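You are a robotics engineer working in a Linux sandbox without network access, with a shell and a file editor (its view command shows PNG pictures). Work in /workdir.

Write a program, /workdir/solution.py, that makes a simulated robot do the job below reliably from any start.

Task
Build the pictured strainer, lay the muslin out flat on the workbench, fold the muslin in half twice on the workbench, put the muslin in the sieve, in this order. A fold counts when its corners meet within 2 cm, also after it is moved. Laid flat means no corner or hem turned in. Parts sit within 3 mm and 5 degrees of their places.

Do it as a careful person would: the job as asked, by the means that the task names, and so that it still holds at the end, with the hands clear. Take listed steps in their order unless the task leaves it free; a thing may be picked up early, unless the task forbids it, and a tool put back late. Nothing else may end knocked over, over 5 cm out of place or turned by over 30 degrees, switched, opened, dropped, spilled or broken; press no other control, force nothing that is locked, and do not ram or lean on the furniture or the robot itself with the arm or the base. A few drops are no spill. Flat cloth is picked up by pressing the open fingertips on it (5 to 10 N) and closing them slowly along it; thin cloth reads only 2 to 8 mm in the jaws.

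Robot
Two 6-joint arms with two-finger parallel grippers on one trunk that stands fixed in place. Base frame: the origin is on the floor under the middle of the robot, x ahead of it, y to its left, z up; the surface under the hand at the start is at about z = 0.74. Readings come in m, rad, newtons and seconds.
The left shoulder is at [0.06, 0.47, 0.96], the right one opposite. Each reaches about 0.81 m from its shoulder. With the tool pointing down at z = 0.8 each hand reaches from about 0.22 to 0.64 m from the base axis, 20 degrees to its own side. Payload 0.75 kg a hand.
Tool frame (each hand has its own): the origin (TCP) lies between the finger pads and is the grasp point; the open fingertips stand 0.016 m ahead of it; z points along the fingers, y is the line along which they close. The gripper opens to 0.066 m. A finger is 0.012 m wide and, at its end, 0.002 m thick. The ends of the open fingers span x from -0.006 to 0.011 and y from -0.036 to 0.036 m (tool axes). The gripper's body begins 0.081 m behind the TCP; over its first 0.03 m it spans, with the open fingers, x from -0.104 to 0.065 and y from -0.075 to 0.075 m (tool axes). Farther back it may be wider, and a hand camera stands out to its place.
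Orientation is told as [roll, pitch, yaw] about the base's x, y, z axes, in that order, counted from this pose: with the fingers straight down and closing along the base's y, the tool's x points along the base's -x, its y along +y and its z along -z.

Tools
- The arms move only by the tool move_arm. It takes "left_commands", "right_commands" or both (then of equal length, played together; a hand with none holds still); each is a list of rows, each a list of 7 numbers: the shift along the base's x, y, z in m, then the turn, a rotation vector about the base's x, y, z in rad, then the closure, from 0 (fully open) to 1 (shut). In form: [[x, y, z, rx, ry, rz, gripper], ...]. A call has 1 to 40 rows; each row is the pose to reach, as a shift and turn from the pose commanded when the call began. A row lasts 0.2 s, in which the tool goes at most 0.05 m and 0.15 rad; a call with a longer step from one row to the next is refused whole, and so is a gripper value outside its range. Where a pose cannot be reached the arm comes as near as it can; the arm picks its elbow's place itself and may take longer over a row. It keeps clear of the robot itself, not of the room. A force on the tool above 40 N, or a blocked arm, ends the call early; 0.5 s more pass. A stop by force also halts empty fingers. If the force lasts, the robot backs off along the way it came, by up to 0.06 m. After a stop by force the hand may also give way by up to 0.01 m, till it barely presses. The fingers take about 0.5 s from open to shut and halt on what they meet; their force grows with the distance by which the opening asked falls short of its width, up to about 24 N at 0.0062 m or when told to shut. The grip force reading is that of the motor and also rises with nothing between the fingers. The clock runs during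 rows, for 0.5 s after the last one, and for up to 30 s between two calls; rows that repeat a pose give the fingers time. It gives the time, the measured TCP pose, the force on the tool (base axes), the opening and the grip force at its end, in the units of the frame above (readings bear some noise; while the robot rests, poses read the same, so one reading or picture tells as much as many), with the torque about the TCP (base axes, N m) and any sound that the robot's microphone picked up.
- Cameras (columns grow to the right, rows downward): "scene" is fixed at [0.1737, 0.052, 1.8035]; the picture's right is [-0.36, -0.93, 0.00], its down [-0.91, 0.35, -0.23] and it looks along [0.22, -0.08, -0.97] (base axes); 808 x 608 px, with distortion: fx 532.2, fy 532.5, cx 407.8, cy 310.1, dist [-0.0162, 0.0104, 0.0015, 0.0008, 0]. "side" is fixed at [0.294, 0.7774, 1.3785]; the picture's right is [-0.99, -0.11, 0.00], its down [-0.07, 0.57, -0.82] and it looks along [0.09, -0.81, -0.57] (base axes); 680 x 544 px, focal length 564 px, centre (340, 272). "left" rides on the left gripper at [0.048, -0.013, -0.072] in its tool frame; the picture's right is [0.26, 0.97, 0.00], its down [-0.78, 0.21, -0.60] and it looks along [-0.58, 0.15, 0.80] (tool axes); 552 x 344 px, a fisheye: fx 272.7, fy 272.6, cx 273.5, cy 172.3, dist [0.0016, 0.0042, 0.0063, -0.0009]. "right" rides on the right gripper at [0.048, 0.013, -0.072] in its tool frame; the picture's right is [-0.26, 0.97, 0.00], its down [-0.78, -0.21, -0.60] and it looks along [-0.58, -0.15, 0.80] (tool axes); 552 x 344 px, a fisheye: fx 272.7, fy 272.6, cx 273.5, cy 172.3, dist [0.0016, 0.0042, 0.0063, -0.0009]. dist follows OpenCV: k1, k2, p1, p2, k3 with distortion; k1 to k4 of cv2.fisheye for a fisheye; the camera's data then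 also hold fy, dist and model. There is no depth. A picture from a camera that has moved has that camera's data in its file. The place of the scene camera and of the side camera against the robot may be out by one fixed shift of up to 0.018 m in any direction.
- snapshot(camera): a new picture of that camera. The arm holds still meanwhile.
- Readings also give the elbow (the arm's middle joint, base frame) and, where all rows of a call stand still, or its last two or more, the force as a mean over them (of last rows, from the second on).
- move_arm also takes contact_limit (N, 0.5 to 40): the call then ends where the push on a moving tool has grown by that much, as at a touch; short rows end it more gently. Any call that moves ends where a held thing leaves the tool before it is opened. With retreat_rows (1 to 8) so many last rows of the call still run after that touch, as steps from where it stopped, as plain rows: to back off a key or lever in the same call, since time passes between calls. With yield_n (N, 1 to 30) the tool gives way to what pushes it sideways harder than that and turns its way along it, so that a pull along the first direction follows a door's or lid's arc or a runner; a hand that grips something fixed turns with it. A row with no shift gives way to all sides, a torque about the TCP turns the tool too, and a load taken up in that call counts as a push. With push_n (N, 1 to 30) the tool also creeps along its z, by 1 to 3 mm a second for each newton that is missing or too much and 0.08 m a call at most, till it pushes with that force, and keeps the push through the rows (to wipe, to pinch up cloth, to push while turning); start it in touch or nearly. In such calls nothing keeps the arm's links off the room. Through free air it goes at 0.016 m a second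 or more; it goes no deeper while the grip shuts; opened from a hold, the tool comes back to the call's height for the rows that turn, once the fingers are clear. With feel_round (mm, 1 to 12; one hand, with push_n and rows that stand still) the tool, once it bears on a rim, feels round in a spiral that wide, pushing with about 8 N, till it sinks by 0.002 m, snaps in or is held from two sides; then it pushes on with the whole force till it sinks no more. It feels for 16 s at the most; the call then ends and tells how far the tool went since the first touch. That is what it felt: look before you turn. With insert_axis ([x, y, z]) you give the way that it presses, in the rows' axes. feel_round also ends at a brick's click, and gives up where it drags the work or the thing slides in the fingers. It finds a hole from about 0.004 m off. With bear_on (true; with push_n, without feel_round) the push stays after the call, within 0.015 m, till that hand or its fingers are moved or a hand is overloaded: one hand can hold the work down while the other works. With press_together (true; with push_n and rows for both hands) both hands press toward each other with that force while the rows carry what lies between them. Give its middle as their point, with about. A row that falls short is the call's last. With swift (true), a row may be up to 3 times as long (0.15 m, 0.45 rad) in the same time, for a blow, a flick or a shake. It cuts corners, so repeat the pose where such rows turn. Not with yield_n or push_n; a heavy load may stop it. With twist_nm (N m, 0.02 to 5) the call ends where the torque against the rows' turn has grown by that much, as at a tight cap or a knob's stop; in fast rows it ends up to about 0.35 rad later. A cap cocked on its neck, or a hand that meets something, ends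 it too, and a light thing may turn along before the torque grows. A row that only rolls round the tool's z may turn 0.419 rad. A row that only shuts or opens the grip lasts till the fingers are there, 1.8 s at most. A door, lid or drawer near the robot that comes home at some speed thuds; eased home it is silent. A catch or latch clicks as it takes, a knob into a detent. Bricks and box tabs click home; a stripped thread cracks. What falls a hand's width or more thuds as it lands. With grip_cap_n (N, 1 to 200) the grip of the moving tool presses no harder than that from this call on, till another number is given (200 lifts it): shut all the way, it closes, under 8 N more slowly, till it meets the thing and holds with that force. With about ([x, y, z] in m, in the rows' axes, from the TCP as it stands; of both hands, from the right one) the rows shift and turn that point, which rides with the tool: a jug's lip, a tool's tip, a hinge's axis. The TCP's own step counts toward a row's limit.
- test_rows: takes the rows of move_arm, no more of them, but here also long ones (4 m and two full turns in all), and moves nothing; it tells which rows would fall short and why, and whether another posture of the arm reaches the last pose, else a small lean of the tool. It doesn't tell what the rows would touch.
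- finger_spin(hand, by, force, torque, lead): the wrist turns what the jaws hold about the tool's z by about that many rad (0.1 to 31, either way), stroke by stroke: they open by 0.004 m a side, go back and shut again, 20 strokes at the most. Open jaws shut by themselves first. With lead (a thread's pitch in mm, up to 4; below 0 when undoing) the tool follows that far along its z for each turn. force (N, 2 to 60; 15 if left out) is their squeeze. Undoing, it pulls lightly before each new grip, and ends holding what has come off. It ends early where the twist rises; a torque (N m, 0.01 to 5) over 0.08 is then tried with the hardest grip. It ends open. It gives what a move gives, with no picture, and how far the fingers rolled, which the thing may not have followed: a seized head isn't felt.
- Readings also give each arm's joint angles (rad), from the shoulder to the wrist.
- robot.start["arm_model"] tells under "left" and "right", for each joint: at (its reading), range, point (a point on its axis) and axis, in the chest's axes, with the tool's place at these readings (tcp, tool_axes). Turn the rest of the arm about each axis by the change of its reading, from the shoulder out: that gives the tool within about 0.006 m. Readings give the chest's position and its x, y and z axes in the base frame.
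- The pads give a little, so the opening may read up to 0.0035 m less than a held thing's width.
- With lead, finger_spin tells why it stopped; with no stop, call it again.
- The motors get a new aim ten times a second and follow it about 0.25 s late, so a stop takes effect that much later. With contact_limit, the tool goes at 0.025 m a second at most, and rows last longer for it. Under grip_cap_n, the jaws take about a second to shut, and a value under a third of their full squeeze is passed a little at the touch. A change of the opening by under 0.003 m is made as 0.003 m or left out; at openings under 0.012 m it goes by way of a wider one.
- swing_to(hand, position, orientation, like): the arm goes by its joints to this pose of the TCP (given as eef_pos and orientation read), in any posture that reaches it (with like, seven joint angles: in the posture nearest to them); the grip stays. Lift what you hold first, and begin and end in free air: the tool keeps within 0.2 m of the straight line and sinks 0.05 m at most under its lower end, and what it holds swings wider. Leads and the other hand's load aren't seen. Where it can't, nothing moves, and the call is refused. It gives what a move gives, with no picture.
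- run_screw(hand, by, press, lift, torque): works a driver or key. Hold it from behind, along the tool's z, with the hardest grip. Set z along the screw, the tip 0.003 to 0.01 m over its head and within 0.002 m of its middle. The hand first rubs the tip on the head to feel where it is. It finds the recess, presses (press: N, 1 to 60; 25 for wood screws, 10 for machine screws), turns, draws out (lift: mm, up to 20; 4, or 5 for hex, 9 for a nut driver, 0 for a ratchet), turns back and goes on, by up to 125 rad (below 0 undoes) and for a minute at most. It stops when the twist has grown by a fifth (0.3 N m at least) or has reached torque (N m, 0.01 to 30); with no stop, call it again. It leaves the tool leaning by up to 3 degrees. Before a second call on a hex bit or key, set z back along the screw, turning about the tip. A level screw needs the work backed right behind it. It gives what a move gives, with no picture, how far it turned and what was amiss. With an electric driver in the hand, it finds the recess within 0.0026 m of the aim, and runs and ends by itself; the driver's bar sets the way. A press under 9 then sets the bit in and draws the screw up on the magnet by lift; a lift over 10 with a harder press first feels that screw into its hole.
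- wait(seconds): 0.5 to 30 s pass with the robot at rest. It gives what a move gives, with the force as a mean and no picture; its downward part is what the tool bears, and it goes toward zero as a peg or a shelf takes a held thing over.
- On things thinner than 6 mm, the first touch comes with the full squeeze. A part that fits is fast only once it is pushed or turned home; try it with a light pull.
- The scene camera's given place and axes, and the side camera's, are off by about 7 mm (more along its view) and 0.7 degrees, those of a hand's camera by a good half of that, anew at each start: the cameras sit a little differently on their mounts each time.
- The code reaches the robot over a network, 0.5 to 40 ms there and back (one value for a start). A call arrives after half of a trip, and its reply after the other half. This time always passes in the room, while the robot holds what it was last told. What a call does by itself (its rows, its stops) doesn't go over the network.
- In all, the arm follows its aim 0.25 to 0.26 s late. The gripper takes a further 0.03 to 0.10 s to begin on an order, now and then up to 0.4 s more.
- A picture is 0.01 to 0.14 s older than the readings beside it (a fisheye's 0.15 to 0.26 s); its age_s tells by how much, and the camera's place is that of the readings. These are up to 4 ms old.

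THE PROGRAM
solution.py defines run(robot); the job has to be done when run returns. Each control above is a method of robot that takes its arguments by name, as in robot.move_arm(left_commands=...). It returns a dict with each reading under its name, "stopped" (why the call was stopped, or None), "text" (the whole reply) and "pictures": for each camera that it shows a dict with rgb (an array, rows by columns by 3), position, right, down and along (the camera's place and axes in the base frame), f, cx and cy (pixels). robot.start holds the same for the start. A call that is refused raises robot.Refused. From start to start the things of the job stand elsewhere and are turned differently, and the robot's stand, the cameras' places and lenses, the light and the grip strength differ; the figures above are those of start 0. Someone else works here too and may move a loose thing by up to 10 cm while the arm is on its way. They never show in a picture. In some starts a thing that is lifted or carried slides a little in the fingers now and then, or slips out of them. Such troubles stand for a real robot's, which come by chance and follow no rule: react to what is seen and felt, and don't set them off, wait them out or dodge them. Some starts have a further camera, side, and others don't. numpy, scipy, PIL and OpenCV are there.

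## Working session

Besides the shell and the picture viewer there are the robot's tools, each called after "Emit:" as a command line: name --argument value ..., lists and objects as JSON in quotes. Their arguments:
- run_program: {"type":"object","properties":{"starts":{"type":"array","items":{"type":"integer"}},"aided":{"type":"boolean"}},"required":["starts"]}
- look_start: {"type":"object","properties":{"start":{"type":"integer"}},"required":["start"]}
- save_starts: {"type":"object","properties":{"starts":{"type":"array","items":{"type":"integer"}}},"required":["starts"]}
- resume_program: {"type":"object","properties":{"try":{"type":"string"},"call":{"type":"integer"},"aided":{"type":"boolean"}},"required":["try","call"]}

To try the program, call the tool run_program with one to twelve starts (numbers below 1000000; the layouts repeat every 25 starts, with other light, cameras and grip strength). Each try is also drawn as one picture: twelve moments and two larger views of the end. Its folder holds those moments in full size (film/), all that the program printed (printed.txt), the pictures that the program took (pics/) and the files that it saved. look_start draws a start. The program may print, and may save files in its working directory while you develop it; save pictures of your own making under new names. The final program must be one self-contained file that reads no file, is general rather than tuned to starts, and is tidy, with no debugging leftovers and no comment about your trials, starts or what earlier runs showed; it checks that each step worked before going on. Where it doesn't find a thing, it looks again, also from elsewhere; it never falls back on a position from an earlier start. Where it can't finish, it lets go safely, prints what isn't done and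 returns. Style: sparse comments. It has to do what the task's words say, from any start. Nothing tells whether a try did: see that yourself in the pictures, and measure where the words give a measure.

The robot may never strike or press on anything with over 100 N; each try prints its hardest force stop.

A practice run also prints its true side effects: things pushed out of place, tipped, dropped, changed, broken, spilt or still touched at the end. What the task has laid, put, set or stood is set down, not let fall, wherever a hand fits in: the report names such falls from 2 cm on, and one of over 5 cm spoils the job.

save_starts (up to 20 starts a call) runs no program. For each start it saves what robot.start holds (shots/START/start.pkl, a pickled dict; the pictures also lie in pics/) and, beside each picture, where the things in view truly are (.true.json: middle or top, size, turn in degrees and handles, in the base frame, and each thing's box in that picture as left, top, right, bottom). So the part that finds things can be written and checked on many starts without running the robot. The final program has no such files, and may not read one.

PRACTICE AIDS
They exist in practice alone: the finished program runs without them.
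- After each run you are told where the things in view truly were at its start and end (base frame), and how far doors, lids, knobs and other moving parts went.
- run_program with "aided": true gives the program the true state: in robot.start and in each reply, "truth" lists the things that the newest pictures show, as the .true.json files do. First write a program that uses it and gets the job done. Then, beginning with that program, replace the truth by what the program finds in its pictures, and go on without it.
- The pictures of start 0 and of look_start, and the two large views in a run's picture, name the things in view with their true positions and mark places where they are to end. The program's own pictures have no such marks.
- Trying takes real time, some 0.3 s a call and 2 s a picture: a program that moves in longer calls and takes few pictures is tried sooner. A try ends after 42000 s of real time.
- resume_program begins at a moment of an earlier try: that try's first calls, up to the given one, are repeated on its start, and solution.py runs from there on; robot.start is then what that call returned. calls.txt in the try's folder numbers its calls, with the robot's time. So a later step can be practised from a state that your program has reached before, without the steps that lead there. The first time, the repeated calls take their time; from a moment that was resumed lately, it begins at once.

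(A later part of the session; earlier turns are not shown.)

View /workdir/v/a.png

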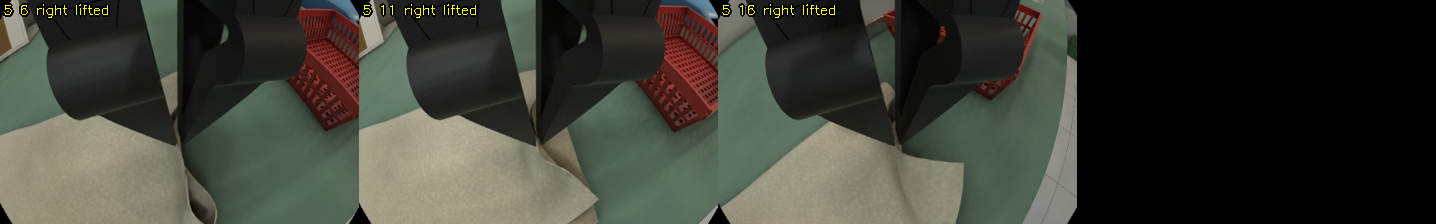

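```bash
cd /workdir && ls && wc -l src/*.py
```

```text
__pycache__
big.pkl
bl.sh
cl.sh
crops.py
devlib.py
fake.py
hands.py
heaps.pkl
last.sh
lg.sh
mk.sh
mock.py
mock2.py
mock3.py
mock3_all.py
mock3_one.py
mock3_stages.py
pics
raw.py
runs
sheet.py
shots
show.py
solution.py
src
src_v1
src_v2
src_v3
src_v4
start0
states
t1.py
t10.py
t11.py
t12.py
t13.py
t14.py
t15.py
t16.py
t17.py
t18.py
t2.py
t20.py
t21.py
t22.py
t23.py
t24.py
t25.py
t26.py
t27.py
t28.py
t29.py
t3.py
t30.py
t31.py
t32.py
t33.py
t34.py
t35.py
t36.py
t37.py
t38.py
t4.py
t5.py
t6.py
t7.py
t8.py
t9.py
tags.py
tr.py
v
w.pkl
   299 src/arm.py
    62 src/arm0.py
   160 src/base.py
   383 src/build.py
   124 src/calib.py
   140 src/cloth.py
   125 src/dev.py
   177 src/edges.py
    34 src/exp1.py
    33 src/exp10.py
    16 src/exp11.py
    67 src/exp12.py
    31 src/exp13.py
    25 src/exp14.py
    68 src/exp15.py
    85 src/exp16.py
     5 src/exp17.py
    26 src/exp18.py
    27 src/exp19.py
    24 src/exp2.py
    16 src/exp20.py
    18 src/exp3.py
    16 src/exp4.py
    13 src/exp5.py
    20 src/exp6.py
     9 src/exp7.py
    67 src/exp8.py
    37 src/exp9.py
   461 src/fold.py
   192 src/fold_old.py
    54 src/job.py
   191 src/parts.py
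   172 src/reach.py
  3177 total
```

```bash
cd /workdir && cat src/fold.py
```

```text
class Slip(Exception):
    pass


class Grip:
    """How a hand pinched the cloth: where, its lean, and its closing line's skew to the normal of the held edge."""

    def __init__(self, arm, T, p, e, normal):
        (yaw, tilt), bearing = yaw_and_tilt(T), arm.bearing(p)
        self.p, self.e, self.normal = p, e, normal
        self.skew = wrap(heading(e) - heading(normal))
        self.yaw, self.lean = bearing + wrap(yaw - bearing) - self.skew, tilt @ toward(yaw)

    def face(self, normal):
        self.yaw, self.normal = self.yaw + wrap(heading(normal) - heading(self.normal)), normal

    def attitude(self, way=None):
        """Yaw and tilt that leave the cloth untwisted while it hangs, or while it runs from the fingers along a way."""
        if way is None:
            return self.yaw, self.lean * toward(self.yaw) + np.clip(self.skew, -1.2, 1.2) * turned(self.normal, np.pi / 2)
        skew = self.skew * np.sign(way @ self.normal)
        self.e = turned(way, np.clip(skew, -0.5, 0.5))
        return self.yaw + skew, self.lean * toward(self.yaw + skew)


class Bench:
    """The free part of the bench: finds the muslin on it, and pinches, leads, drags and smooths it."""
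    NEAR, FAR, EDGE, END = -0.232, 0.17, -0.12, -0.55
    WIPE = 0.046, 0.08

    def __init__(self, job):
        self.job, self.rig = job, job.rig
        self.left, self.right = job.rig.arms
        self.bench = job.board @ inv(BOARD_FROM_STAND)
        self.ahead, self.leftward = self.bench[:2, 0], self.bench[:2, 1]
        self.plan = Plan(self.bench[:2, 3] + [-0.34, -0.66], self.bench[:2, 3] + [0.28, -0.02], 0.001)
        u, w = self.local(self.plan.grid()).transpose(2, 0, 1)
        self.zone = (u > self.NEAR) & (u < self.FAR) & (w < self.EDGE) & (w > self.END)
        self.hands = Hands(self.rig, self.obstacles())
        self.home, self.grips = self.choose_home(), {}

    def world(self, uw):
        return apply(self.bench, at(uw, 0.0))[..., :2]

    def local(self, xy):
        return apply(inv(self.bench), at(xy, 0.0))[..., :2]

    def strainer(self):
        tall = SEAT - BOARD + SIEVE_TALL
        points = [square(SIEVE, z, STEP, n=16).points for z in (tall, tall - 0.024, tall - 0.048, 0.02)]
        points += [[[a * 0.1, b * 0.1, z] for a, b in CORNERS for z in np.arange(0.03, 0.11, 0.015)]]
        return apply(self.job.stand, np.vstack(points))

    def obstacles(self):
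        around = [np.linspace([self.NEAR, self.END, 0.045], [self.FAR, self.END, 0.045], 30), np.linspace([-0.18, -0.06, 0.012], [-0.18, 0.18, 0.012], 16)]
        around += [np.linspace([self.FAR + 0.02 + 0.3 * z, self.END, z], [self.FAR + 0.02 + 0.3 * z, 0.1, z], 40) for z in (0.05, 0.12, 0.19, 0.26)]
        return np.vstack([self.strainer(), apply(self.bench, np.vstack(around))])

    def choose_home(self):
        """Where the muslin's near left corner is to lie, so that both hands get to their places and the scene camera sees all of it."""
        u, w = np.meshgrid(np.arange(self.NEAR + 0.016, -0.16, 0.004), np.arange(self.END + SIDE + 0.04, self.EDGE - 0.02, 0.004))
        A = self.world(np.stack([u, w], -1).reshape(-1, 2))
        needs = (self.left, 0, 0.68), (self.left, SIDE * self.ahead, 0.775), (self.right, SIDE * self.ahead, 0.69)
        spare = np.min([reach - norm(A + d - arm.shoulder[:2]) for arm, d, reach in needs], 0)
        eye, top = self.rig.scene_pose[:3, 3], self.strainer()
        shadow = self.local(eye + (top - eye) * (BENCH - eye[2]) / (top - eye)[:, 2:])[:, 1].min()
        return A[np.argmax(np.minimum(spare, 0) - 0.1 * norm(A - self.world([-0.19, -0.18])) - np.maximum(0.25 - A[:, 0], 0)
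                           - 0.3 * np.clip(w.ravel() + 0.015 - shadow, 0, 0.03))]

    def follow_strainer(self):
        sieve, seen = find_sieve(self.rig.look(None, 'strainer'), SEAT)
        print('strainer', round(seen, 2), mm(self.local(sieve[:2, 3])), round(np.degrees(flat(sieve)[2] - flat(self.bench)[2])))
        if seen > 0.4:
            self.job.stand = level(flat(sieve), BOARD)
            self.hands.obstacles = self.obstacles()

    def make_room(self):
        """Pushes the strainer a little back on its board, by the socket of its near right leg, if the left hand has to lean past it."""
        arm, stand = self.right, self.job.stand
        way = unit(stand[:3, 0] + stand[:3, 1])
        length = min((0.048 - self.local(stand[:2, 3])[0]) / (way[:2] @ self.ahead), 0.1)
        if length > 0.015 and norm(self.home + 0.15 * self.ahead - self.left.shoulder[:2]) > 0.685:
            socket = apply(stand, [-SOCKET, -SOCKET, 0.02]) - 0.0135 * way
            path = [arm.hold(socket + d * way + z * UP, lean=lean) for d, z, lean in ((-0.06, 0.22, 0.3), (-0.04, 0.12, 0.97), (-0.02, 0.03, 0.97), (-0.012, 0, 0.97))]
            self.rig.go(arm, *path, grip=1 - 0.02 / GAPE)
            self.rig.go(arm, arm.hold(socket + length * way, lean=0.97), step=0.006, gain=0)
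            self.rig.go(arm, *path[::-1], self.job.rest(arm))
            self.follow_strainer()
            self.home = self.choose_home()

    def silhouette(self, view, height):
        clear = creamy(view) * (1 - cover(view, self.strainer()))
        mask = largest((self.plan.draw(view, BENCH + height, clear) > 0.5) & self.zone)
        bare = self.plan.draw(view, BENCH + height, green(view))
        return Patch(self.plan, mask, np.maximum(bare, ~self.zone)) if mask is not None and mask.sum() > 2000 else None

    def see(self, tag='', height=0.003):
        """The muslin from the scene camera, or from the right hand's if something hides a part of it."""
        patch = self.silhouette(self.rig.look(None, tag), height)
        if patch is None or np.sum(~patch.free) > 30:
            middle = self.home + SIDE / 2 * (self.ahead - self.leftward)
            self.rig.go(self.right, peer(self.right, at(middle - 0.1 * toward(self.right.bearing(middle)), BENCH + 0.47), at(middle, BENCH)), step=0.048, grip=0.0)
            patch = self.silhouette(self.rig.look(self.right, 'overview'), height) or patch
        if patch is None:
            raise Failure('the muslin is not on the free part of the bench')
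        return patch

    def close_up(self, arm, xy, tag='above'):
        view, plan = self.rig.look(arm, tag), Plan(xy - 0.06, xy + 0.06, 0.0005)
        cloth, bare = (plan.draw(view, BENCH + 0.002, layer * (1 - fingers(view))) for layer in (creamy(view), green(view)))
        mask = largest(cloth > 0.5)
        return Patch(plan, mask, bare) if mask is not None and mask.sum() > 400 else None

    def wish(self, arm, xy, height, yaw=None, lean=0.25, **options):
        """Fingertips over a place, leaning a little away from the other hand."""
        yaw = arm.bearing(xy) if yaw is None else yaw
        return Wish(at(xy, BENCH + height), yaw, lean * np.cos(yaw - self.facing(arm, xy)) * toward(yaw), **options)

    def facing(self, arm, xy):
        return heading(toward(arm.bearing(xy)) - 0.5 * arm.side * self.leftward)

    def visit(self, poses, height=0.07, **options):
        """Takes empty hands to poses, over the top of whatever is in the way."""
        routes = {}
        for arm, T in poses.items():
            a, b = arm.tip, tip_of(T)
            path = self.local(a + np.linspace(0, 1, 20)[:, None] * (b - a))
            z = BENCH + (0.22 if np.any((path[:, 1] > -0.15) & (path[:, 0] > -0.2)) else height) * (norm((b - a)[:2]) > 0.06)
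            routes[arm] = [at(a, max(a[2], z)), at(b, max(b[2], z))], T
        return self.hands.travel(routes, 0.048, **options)

    def withdraw(self, *arms):
        spots = {self.left: self.world([-0.25, 0.11]), self.right: self.world([-0.15, -0.58])}
        poses = self.hands.stances({arm: self.wish(arm, spots[arm], 0.25) for arm in arms or self.rig.arms})
        self.visit(poses, 0.1, grip=0.2)
        for arm, T in poses.items():
            if not arm.synced:
                self.rig.swing(arm, T)

    def aim(self, T, corner, depth):
        """T shifted to where the inner finger is to press near a corner, and the closing line into the cloth."""
        e = T[:2, 1] * np.sign(T[:2, 1] @ corner.inward + 1e-9)
        return shifted(T, at(corner.p + depth * unit(corner.inward + e) - tip_of(T)[:2], 0.0)), at(e, 0.0)

    def grasps(self, corners, depth, rock):
        def work(T, corner):
            T, e = self.aim(T, corner, depth)
            return [shifted(rocked(T, e, rock), -d * e) for d in (depth / 2, 0.004 + depth)]

        wishes = {}
        for arm, c in corners.items():
            turn = np.clip(c.slant, -0.7, 0.7)
            p, facing = c.p + 0.7 * depth * turned(c.inward, turn / 2), self.facing(arm, c.p)
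            yaw = facing + wrap(heading(c.inward) + turn - np.pi / 2 - facing, np.pi)
            wishes[arm] = self.wish(arm, p, 0, yaw, 0.0, level=True, turns=(-1.05 - turn, 1.05 - turn), flip=True, work=lambda T, c=c: work(T, c))
        return {arm: self.aim(T, corners[arm], depth) for arm, T in self.hands.stances(wishes, True).items()}

    def can_pinch(self, corners, depth=0.026, rock=-0.055):
        try:
            return bool(self.grasps(corners, depth, rock))
        except Failure:
            return False

    def pinch(self, corners, depth, rock, box):
        """Presses one finger on each corner and the other on the bench beside it, and shuts them."""
        rig, gap, grasps = self.rig, depth + DEV['out'], self.grasps(corners, depth, rock)
        self.visit({arm: shifted(T, 0.03 * UP - 0.02 * at(T[:2, 2], 0.0) - gap / 2 * e) for arm, (T, e) in grasps.items()}, grip=0.2)
        for arm, corner in corners.items():
            near = self.close_up(arm, corner.p + 0.02 * corner.inward)
            T, e = self.aim(grasps[arm][0], near.confirm(corner) if near else corner, depth)
            offset = near.align(box, 0.012)[0] - box[0] if near and box is not None else 0
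            self.grips[arm] = Grip(arm, T, tip_of(T)[:2] - offset, e[:2], turned(corner.inward, corner.slant))
            grasps[arm] = T, e
        shut = np.r_[0, 0, 0, np.linspace(0, 1, 7)[1:], 1, 1, 1]
        poses = {arm: [shifted(rocked(T, e, rock), g / 2 * (e - rock * UP) - gap * e) for g in gap * (1 - shut)] for arm, (T, e) in grasps.items()}
        rig.move({arm: [shifted(way[0], z * UP) for z in (0.02, 0.004)] for arm, way in poses.items()}, 0.02, grip=1 - gap / GAPE)
        for arm in poses: rig.look(arm, 'low')
        push = np.r_[0, 0.5, np.ones(9), 0.3][:, None] * -DEV['force'] * UP
        rig.play(poses, {arm: 1 - (1 - shut) * gap / GAPE for arm in grasps}, {arm: push for arm in grasps}, dogged=True)
        rig.move({arm: [shifted(way[-1], 0.012 * UP)] for arm, way in poses.items()}, 0.012, dogged=True, gain=0)
        dev_pinch(self, grasps)

    def holds(self, arm):
        return arm.grip == 1 and arm.width > 0.001

    def take(self, corners, box=None, depth=0.024, layers=1):
        for more in (0.0, 0.006, 0.016):
            rock = -DEV['rock'][layers] / (depth + more + DEV['out'])
            if not self.can_pinch(corners, depth + more, rock):
                break
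            self.pinch(corners, depth + more, rock, box)
            corners = {arm: c for arm, c in corners.items() if not self.holds(arm)}
            if not corners:
                return
            self.release(*corners)
        raise Slip

    def release(self, *arms):
        """Opens the hands away from the cloth, so that its tips fall outward."""
        track = [(0.004, 0), (0.008, 0), (0.008, 0), (0.012, 0.01), (0.015, 0.04)]
        outward = {arm: at(unit(arm.pose[:2, 1]), 0.0) * -np.sign(arm.pose[:2, 1] @ self.grips[arm].e) for arm in arms}
        self.rig.play({arm: [shifted(arm.pose, d * outward[arm] + z * UP) for d, z in track] for arm in arms},
                      {arm: [1 - 0.024 / GAPE] * len(track) for arm in arms}, gain=0, dogged=True)

    def smooth(self, corners):
        """Pins the cloth near each corner with one finger and wipes the corner outward with the other."""
        depth, rock = self.WIPE
        gaps = np.linspace(0.012, depth + 0.002, 9)[[0, 0, *range(9), 8, 8]]
        poses = {arm: [shifted(rocked(T, e, rock), gap / 2 * (rock * UP - e)) for gap in gaps] for arm, (T, e) in self.grasps(corners, depth, rock).items()}
        self.visit({arm: shifted(way[0], 0.04 * UP) for arm, way in poses.items()}, grip=0.6)
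        self.rig.move({arm: [shifted(way[0], 0.004 * UP)] for arm, way in poses.items()}, 0.02, grip=1 - gaps[0] / GAPE)
        push = np.r_[0, 0.5, np.ones(10), 0.3][:, None] * -4.0 * UP
        self.rig.play(poses, {arm: 1 - gaps / GAPE for arm in poses}, {arm: push for arm in poses}, dogged=True)
        self.rig.move({arm: [shifted(way[-1], 0.04 * UP)] for arm, way in poses.items()}, 0.015, dogged=True, gain=0)

    def drag(self, a, b):
        """Presses the right hand's fingertips on the cloth and slides it over the bench."""
        arm = self.right
        A, B = (self.hands.stances({arm: self.wish(arm, p, 0.001)})[arm] for p in (a, b))
        self.visit({arm: shifted(A, 0.04 * UP)}, grip=0.8)
        self.rig.go(arm, shifted(A, 0.002 * UP), step=0.015)
        path = self.hands.route({arm: (at(np.linspace(a, b, int(norm(b - a) / 0.014) + 2)[1:-1], BENCH + 0.001), B)})[arm]
        push = [-2 * UP, -4 * UP] + [-4 * UP + 2 * at(unit(b - a), 0.0)] * len(path) + [-4 * UP, -UP]
        self.rig.play({arm: [A, A, *path, B, B]}, forces={arm: push}, dogged=True)
        self.rig.go(arm, shifted(B, 0.04 * UP), step=0.015, dogged=True, gain=0)
        print('  drag', mm(self.local(b) - self.local(a)))

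    def lead(self, tracks, way=None, step=0.035, **options):
        """Leads hands that hold cloth through places over the bench; at the end the cloth hangs, or runs along a way."""
        ends = self.hands.stances({arm: Wish(track[-1] + BENCH * UP, *self.grips[arm].attitude(way)) for arm, track in tracks.items()})
        self.hands.travel({arm: ([p + BENCH * UP for p in track[:-1]], ends[arm]) for arm, track in tracks.items()}, step, **options)
        if not all(map(self.holds, tracks)):
            raise Slip

    def draw(self, starts, along, track, way=None, step=0.03):
        """Leads hands from their starts through steps along a direction and up."""
        self.lead({arm: [p + at(d * along, h) for d, h in track] for arm, p in starts.items()}, way, step)

    def hoist(self, places):
        """Lifts the held cloth to hang from some places, and lets it come to rest."""
        self.lead({arm: [at(arm.tip, max(arm.tip[2] - BENCH, 0.03)), at(0.6 * arm.tip + 0.4 * p, 0.7 * p[2]), p] for arm, p in places.items()}, rest=4)
        dev_hang(self)

    def put_down(self):
        """Lays whatever still hangs from the hands on the bench, and lets go."""
        arms = [arm for arm in self.rig.arms if self.holds(arm)]
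        spots = {self.left: self.home + 0.02 * (self.ahead - self.leftward), self.right: self.home + 0.02 * self.ahead - 0.22 * self.leftward}
        if any(arm.tip[2] > BENCH + 0.045 for arm in arms):
            ends = self.hands.stances({arm: self.wish(arm, spots[arm], 0.015) for arm in arms})
            self.hands.travel({arm: ([], T) for arm, T in ends.items()}, 0.03)
        if arms:
            self.release(*arms)
        self.withdraw()


class Folder(Bench):
    def pair(self, first, second, hand):
        """Corners for the left and the right hand; hand is 1 if the cloth lies to the left of the edge between them."""
        return {self.left: first.slanted(hand * np.pi / 4), self.right: second.slanted(-hand * np.pi / 4)}

    def take_edge(self, corners, box=None):
        self.take(corners, box)
        for grip in self.grips.values():
            grip.face(np.sign(corners[self.left].slant) * self.ahead)

    def lay(self, span):
        """Hangs the cloth from both hands and draws it out over the bench toward the robot."""
        first, length = self.home + 0.02 * self.ahead - 0.012 * self.leftward, SIDE - 0.018
        ends = {self.left: at(first, 0.0), self.right: at(first - span * self.leftward, 0.0)}
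        far = max([length] + [d for d in length + np.arange(0, 0.07, 0.005) if norm(first + d * self.ahead - self.left.shoulder[:2]) < 0.8
                              and self.local(first)[0] + d < self.FAR - 0.03])
        self.hoist({arm: p + at(far * self.ahead, length + 0.025) for arm, p in ends.items()})
        self.draw(ends, self.ahead, [(far - 0.01, length), (0.025, 0.024), (0, 0.012)], self.ahead)

    def drape(self, places):
        """Hangs the cloth from these places, at which it just touches the bench, and lays its lower half down away from the robot."""
        self.hoist({arm: p + 0.025 * UP for arm, p in places.items()})
        self.draw(places, self.ahead, [(0, 0.004), (0.014, -0.006), (0.037, -0.022), (SIDE / 2 + 0.004, 0.004 - SIDE / 2)], None, 0.025)

    def drape_places(self, box, k):
        along, normal = unit(box[k] - box[0]), unit(box[-k] - box[0])
        return {arm: at(self.home - (grip.p - box[0]) @ along * self.leftward, (box[-k] - grip.p) @ normal) for arm, grip in self.grips.items()}

    def lay_away(self, places):
        """Lays the upper half of the draped cloth on, away from the robot, where only the right hand reaches."""
        self.rig.jaws({self.left: 0.03})
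        end = places[self.right]
        self.draw({self.right: at(end, 0.0)}, self.ahead, [(end[2], 0.024), (end[2] + 0.015, 0.012)], -self.ahead)

    def spread(self, heap):
        corners = heap.corners()
        first = max(corners, key=lambda c: c.p @ (0.5 * self.leftward - 0.85 * self.ahead) + 0.012 * c.turn)
        seconds = sorted(corners, key=lambda c: c.p @ self.leftward - 0.004 * c.turn)
        for second in seconds[:1 if norm(first.p - self.home) > 0.035 else 3]:
            if self.can_pinch(self.pair(first, second, 1)):
                self.take_edge(self.pair(first, second, 1))
                return self.lay(SIDE - 0.026)
        self.drag(first.p + 0.022 * first.inward, self.home + 0.015 * (self.ahead - self.leftward))

    def bring_home(self, patch, box):
        """Slides the whole cloth so that its near left corner lies at home and none of it over the bench's edge."""
        shift = self.home - box[0]
        shift += max(self.NEAR + 0.015 - self.local(box + shift)[:, 0].min(), 0) * self.ahead
        front = patch.tip(patch.middle, -unit(shift))
        grasp = front.p + 0.04 * unit(patch.middle - front.p)
        self.drag(grasp, grasp + shift)

    def relay(self, patch, box, flaws):
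        """Lays the cloth out anew from its better edge; away from the robot if that frees a bad near left corner."""
        tips = patch.tips(box)
        for k in sorted((1, 3), key=lambda k: max(flaws[k], 0.012) + 0.001 * k):
            corners = self.pair(tips[0], tips[k], 2 - k)
            if self.local(np.array([c.p for c in corners.values()]))[:, 0].min() > self.NEAR + 0.004 and self.can_pinch(corners):
                self.take_edge(corners)
                print('  ' + 'AAB'[k - 1], 'away' * int(flaws[0] > 0.02))
                if flaws[0] <= 0.02:
                    return self.lay(min(norm(self.left.tip - self.right.tip) + 0.03, SIDE - 0.026))
                places = self.drape_places(box, k)
                self.drape(places)
                return self.lay_away(places)
        self.bring_home(patch, box)

    def flatten(self):
        smoothed = False
        for attempt in range(DEV['tries']):
            patch = self.see('state')
            box = patch.square(self.leftward - self.ahead)
            flaws = patch.flaws(box)
            dev_state(self, patch, box, flaws)
            ideal = [Corner(p, c.inward) for p, c in zip(box, patch.tips(box))]
            curls = [{self.right if k else self.left: ideal[k]} for k in range(4) if 0.007 < flaws[k] < 0.03 and not smoothed and (k == 0 or flaws.max() < 0.03)]
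            curls = [curl for curl in curls if patch.area > 0.6 * SIDE ** 2 and self.can_pinch(curl, *self.WIPE)]
            if not curls and flaws.max() < 0.014 + 0.0005 * attempt and patch.area > 0.9 * SIDE ** 2:
                return patch, box
            smoothed = bool(curls)
            try:
                for curl in curls:
                    self.smooth(curl)
                    self.withdraw(*curl)
                    print('  smooth', *[a.name[0] for a in curl])
                if patch.area < 0.6 * SIDE ** 2:
                    self.spread(self.see('heap', 0.01))
                elif not curls:
                    self.relay(patch, box, flaws)
            except Slip:
                print('  SLIP')
            self.put_down()
        raise Failure('the muslin does not lie flat')

    def land(self, box, spots, along, height, track=((0.04, 0.036), (0.012, 0.01), (0, 0))):
        """Sets the held edge down on the lower layer; spots are its places on that layer's box, which the hands' cameras follow."""
        shifts = {arm: np.zeros(2) for arm in spots}
        for d, h in track:
            self.draw({arm: at(p + shifts[arm], height) for arm, p in spots.items()}, along, [(d, h)], along, 0.01 + 0.4 * d)
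            for arm, p in spots.items():
                near = self.close_up(arm, p + shifts[arm], 'land')
                if near:
                    shifts[arm] = near.align(box + shifts[arm], 0.015)[0] - box[0]
            print('  land', *[mm(s @ self.bench[:2, :2]) for s in shifts.values()])

    def first_fold(self, patch, box):
        """Lifts the near edge, lays the lower half of the cloth down and the upper half back on it."""
        self.take_edge(self.pair(*patch.tips(box)[:2], 1), box)
        places, width, length = self.drape_places(box, 1), norm(box[1] - box[0]), norm(box[3] - box[0])
        for _ in range(2):
            self.drape(places)
            hem = self.home + np.array([[0, 0], [width, 0], [width, 0.1], [0, 0.1]]) @ [-self.leftward, self.ahead]
            patch = self.silhouette(self.rig.look(None, 'half'), 0.003)
            hem = patch.align(hem, 0.04, 0.04, (3, 0, 1)) if patch else hem
            flaws = patch.flaws(hem + [[0], [0], [0.1], [0.1]] * unit(hem[3] - hem[0]), 0.07)[:2] if patch else np.zeros(2)
            dev_half(self, hem, flaws)
            if flaws.max() < 0.014:
                break
        else:
            self.lay_away(places)
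            raise Slip
        axes = unit(hem[[1, 3]] - hem[0])
        spots = {arm: hem[0] + [(self.home - p[:2]) @ self.leftward, length - p[2] - 0.004] @ axes for arm, p in places.items()}
        self.land(hem, spots, axes[1], 0.012)
        self.release(self.left, self.right)
        dev_tips(self, 'raw1')
        ends = {arm: Corner(arm.tip[:2] + 0.015 * self.grips[arm].e - spots[arm] + hem[k], unit(axes[1] + arm.side * axes[0])) for k, arm in enumerate(self.rig.arms)}
        ends = {arm: c for arm, c in ends.items() if self.can_pinch({arm: c}, *self.WIPE)}
        if ends and self.can_pinch(ends, *self.WIPE):
            self.smooth(ends)
            print('  smooth', *[a.name[0] for a in ends])

    def second_fold(self, patch):
        """Lays the right end of the strip over on its left end."""
        arm, box = self.right, patch.quad(self.leftward - self.ahead)
        along, across, length = unit(box[1] - box[0]), unit(box[3] - box[0]), norm(box[1] - box[0])
        normal = turned(unit(box[2] - box[1]), np.pi / 2)
        self.take_stack(arm, patch.tip(box[1] + DEV['aside'] * unit(box[2] - box[1]), normal), box)
        p = self.grips[arm].p
        inset = (box[1] - p) @ along
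        spot = (inset - 0.004) * along + cross(along, p - box[1]) * across
        p, box = arm.tip[:2] + 0.018 * along, box + 0.014 * along
        self.draw({arm: at(p, 0.0)}, -along, DEV['track'], along, 0.015)
        dev_hang(self)
        seen = self.silhouette(self.rig.look(None, 'half'), 0.003)
        stub = box[[0, 0, 3, 3]] + [[0], [0.1], [0.1], [0]] * along
        stub = seen.align(stub, 0.025, 0.04, (2, 3, 0)) if seen else stub
        print('  stub', mm(self.local(stub[0]) - self.local(box[0])))
        self.land(stub, {arm: stub[0] + spot}, along, 0.02, ((0.04, 0.01), (0.012, 0.004), (0, 0)))
        self.release(arm)

    def take_stack(self, arm, corner, box=None):
        """Pinches all layers at an edge: lifts it a little, and tries again if any cloth stays on the bench."""
        for attempt in range(5):
            self.take({arm: corner}, box, DEV['depth2'], layers=2)
            p, e = arm.tip[:2], self.grips[arm].e
            start = arm.pose
            self.rig.go(arm, shifted(start, at(0.018 * e, 0.02)), step=0.012)
            near = self.close_up(arm, p, 'lifted')
            probes = p + np.mgrid[-0.004:0.008:7j, -0.012:0.012:9j].T @ [e, turned(e, np.pi / 2)]
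            left, bare = (sample(layer, near.plan.cell(probes)).mean() for layer in (near.mask, near.bare))
            print('  lifted', arm.name[0], round(norm(yaw_and_tilt(start)[1]), 2), 'left', round(left, 2), 'bare', round(bare, 2), mm(true_corners(self)[:, 2] - BENCH))
            if left < 0.25 * bare and not DEV.get('back'):
                return
            self.rig.go(arm, shifted(start, -0.002 * UP), step=0.012)
            self.release(arm)
            if DEV.get('back'):
                return
            corner = self.close_up(arm, p).tip(p, corner.inward)
        raise Slip

    def sieve_ways(self, arm, length):
        """Ways to lay the hanging packet in the sieve: cost, and the direction from its held edge to the opposite one."""
        middle, mesh = self.job.stand[:2, 3], SEAT + MESH
        for way in np.r_[np.eye(2), -np.eye(2)] @ self.job.stand[:2, :2].T:
            grip = copy.copy(self.grips[arm])
            grip.face(way)
            try:
                self.hands.stances({arm: Wish(at(middle + length / 2 * way, mesh + length + 0.01), *grip.attitude())}, True)
                cost = self.hands.cost
                self.hands.stances({arm: Wish(at(middle - length / 2 * way, mesh + 0.015), *grip.attitude(way), turns=(-0.4, 0.4))}, True)
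                yield cost + 2 * self.hands.cost + 0.2 * abs(grip.yaw - self.grips[arm].yaw), way
            except Failure:
                pass

    def carry(self, patch):
        """Takes the packet by the middle of an open edge and lays it in the sieve."""
        box = patch.quad(self.leftward - self.ahead)
        corner = patch.tip(box[0] + 0.06 * unit(box[1] - box[0]), turned(unit(box[1] - box[0]), np.pi / 2))
        self.follow_strainer()
        middle, mesh, length = self.job.stand[:2, 3], SEAT + MESH - BENCH, SIDE / 2 - 0.012
        arm = self.left
        self.take_stack(arm, corner)
        way = min(self.sieve_ways(arm, length), key=lambda option: option[0])[1]
        print('  carry', arm.name, np.round(way, 1))
        self.lead({arm: [at(arm.tip[:2] + 0.02 * corner.inward, 0.08), at(arm.tip[:2] + 0.04 * corner.inward, mesh + length + 0.05)]}, None, 0.03)
        dev_hang(self)
        self.grips[arm].face(way)
        start = {arm: at(middle + (length / 2 + 0.004) * way, mesh)}
        self.draw(start, -way, [(0, length + 0.05), (0, length + 0.02)])
        dev_hang(self)
        self.draw(start, -way, [(0.004, length), (0.03, length - 0.012), (0.65 * length, 0.5 * length), (length, 0.018)], way, 0.02)
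        self.rig.look(arm, 'laid')
        self.release(arm)
```

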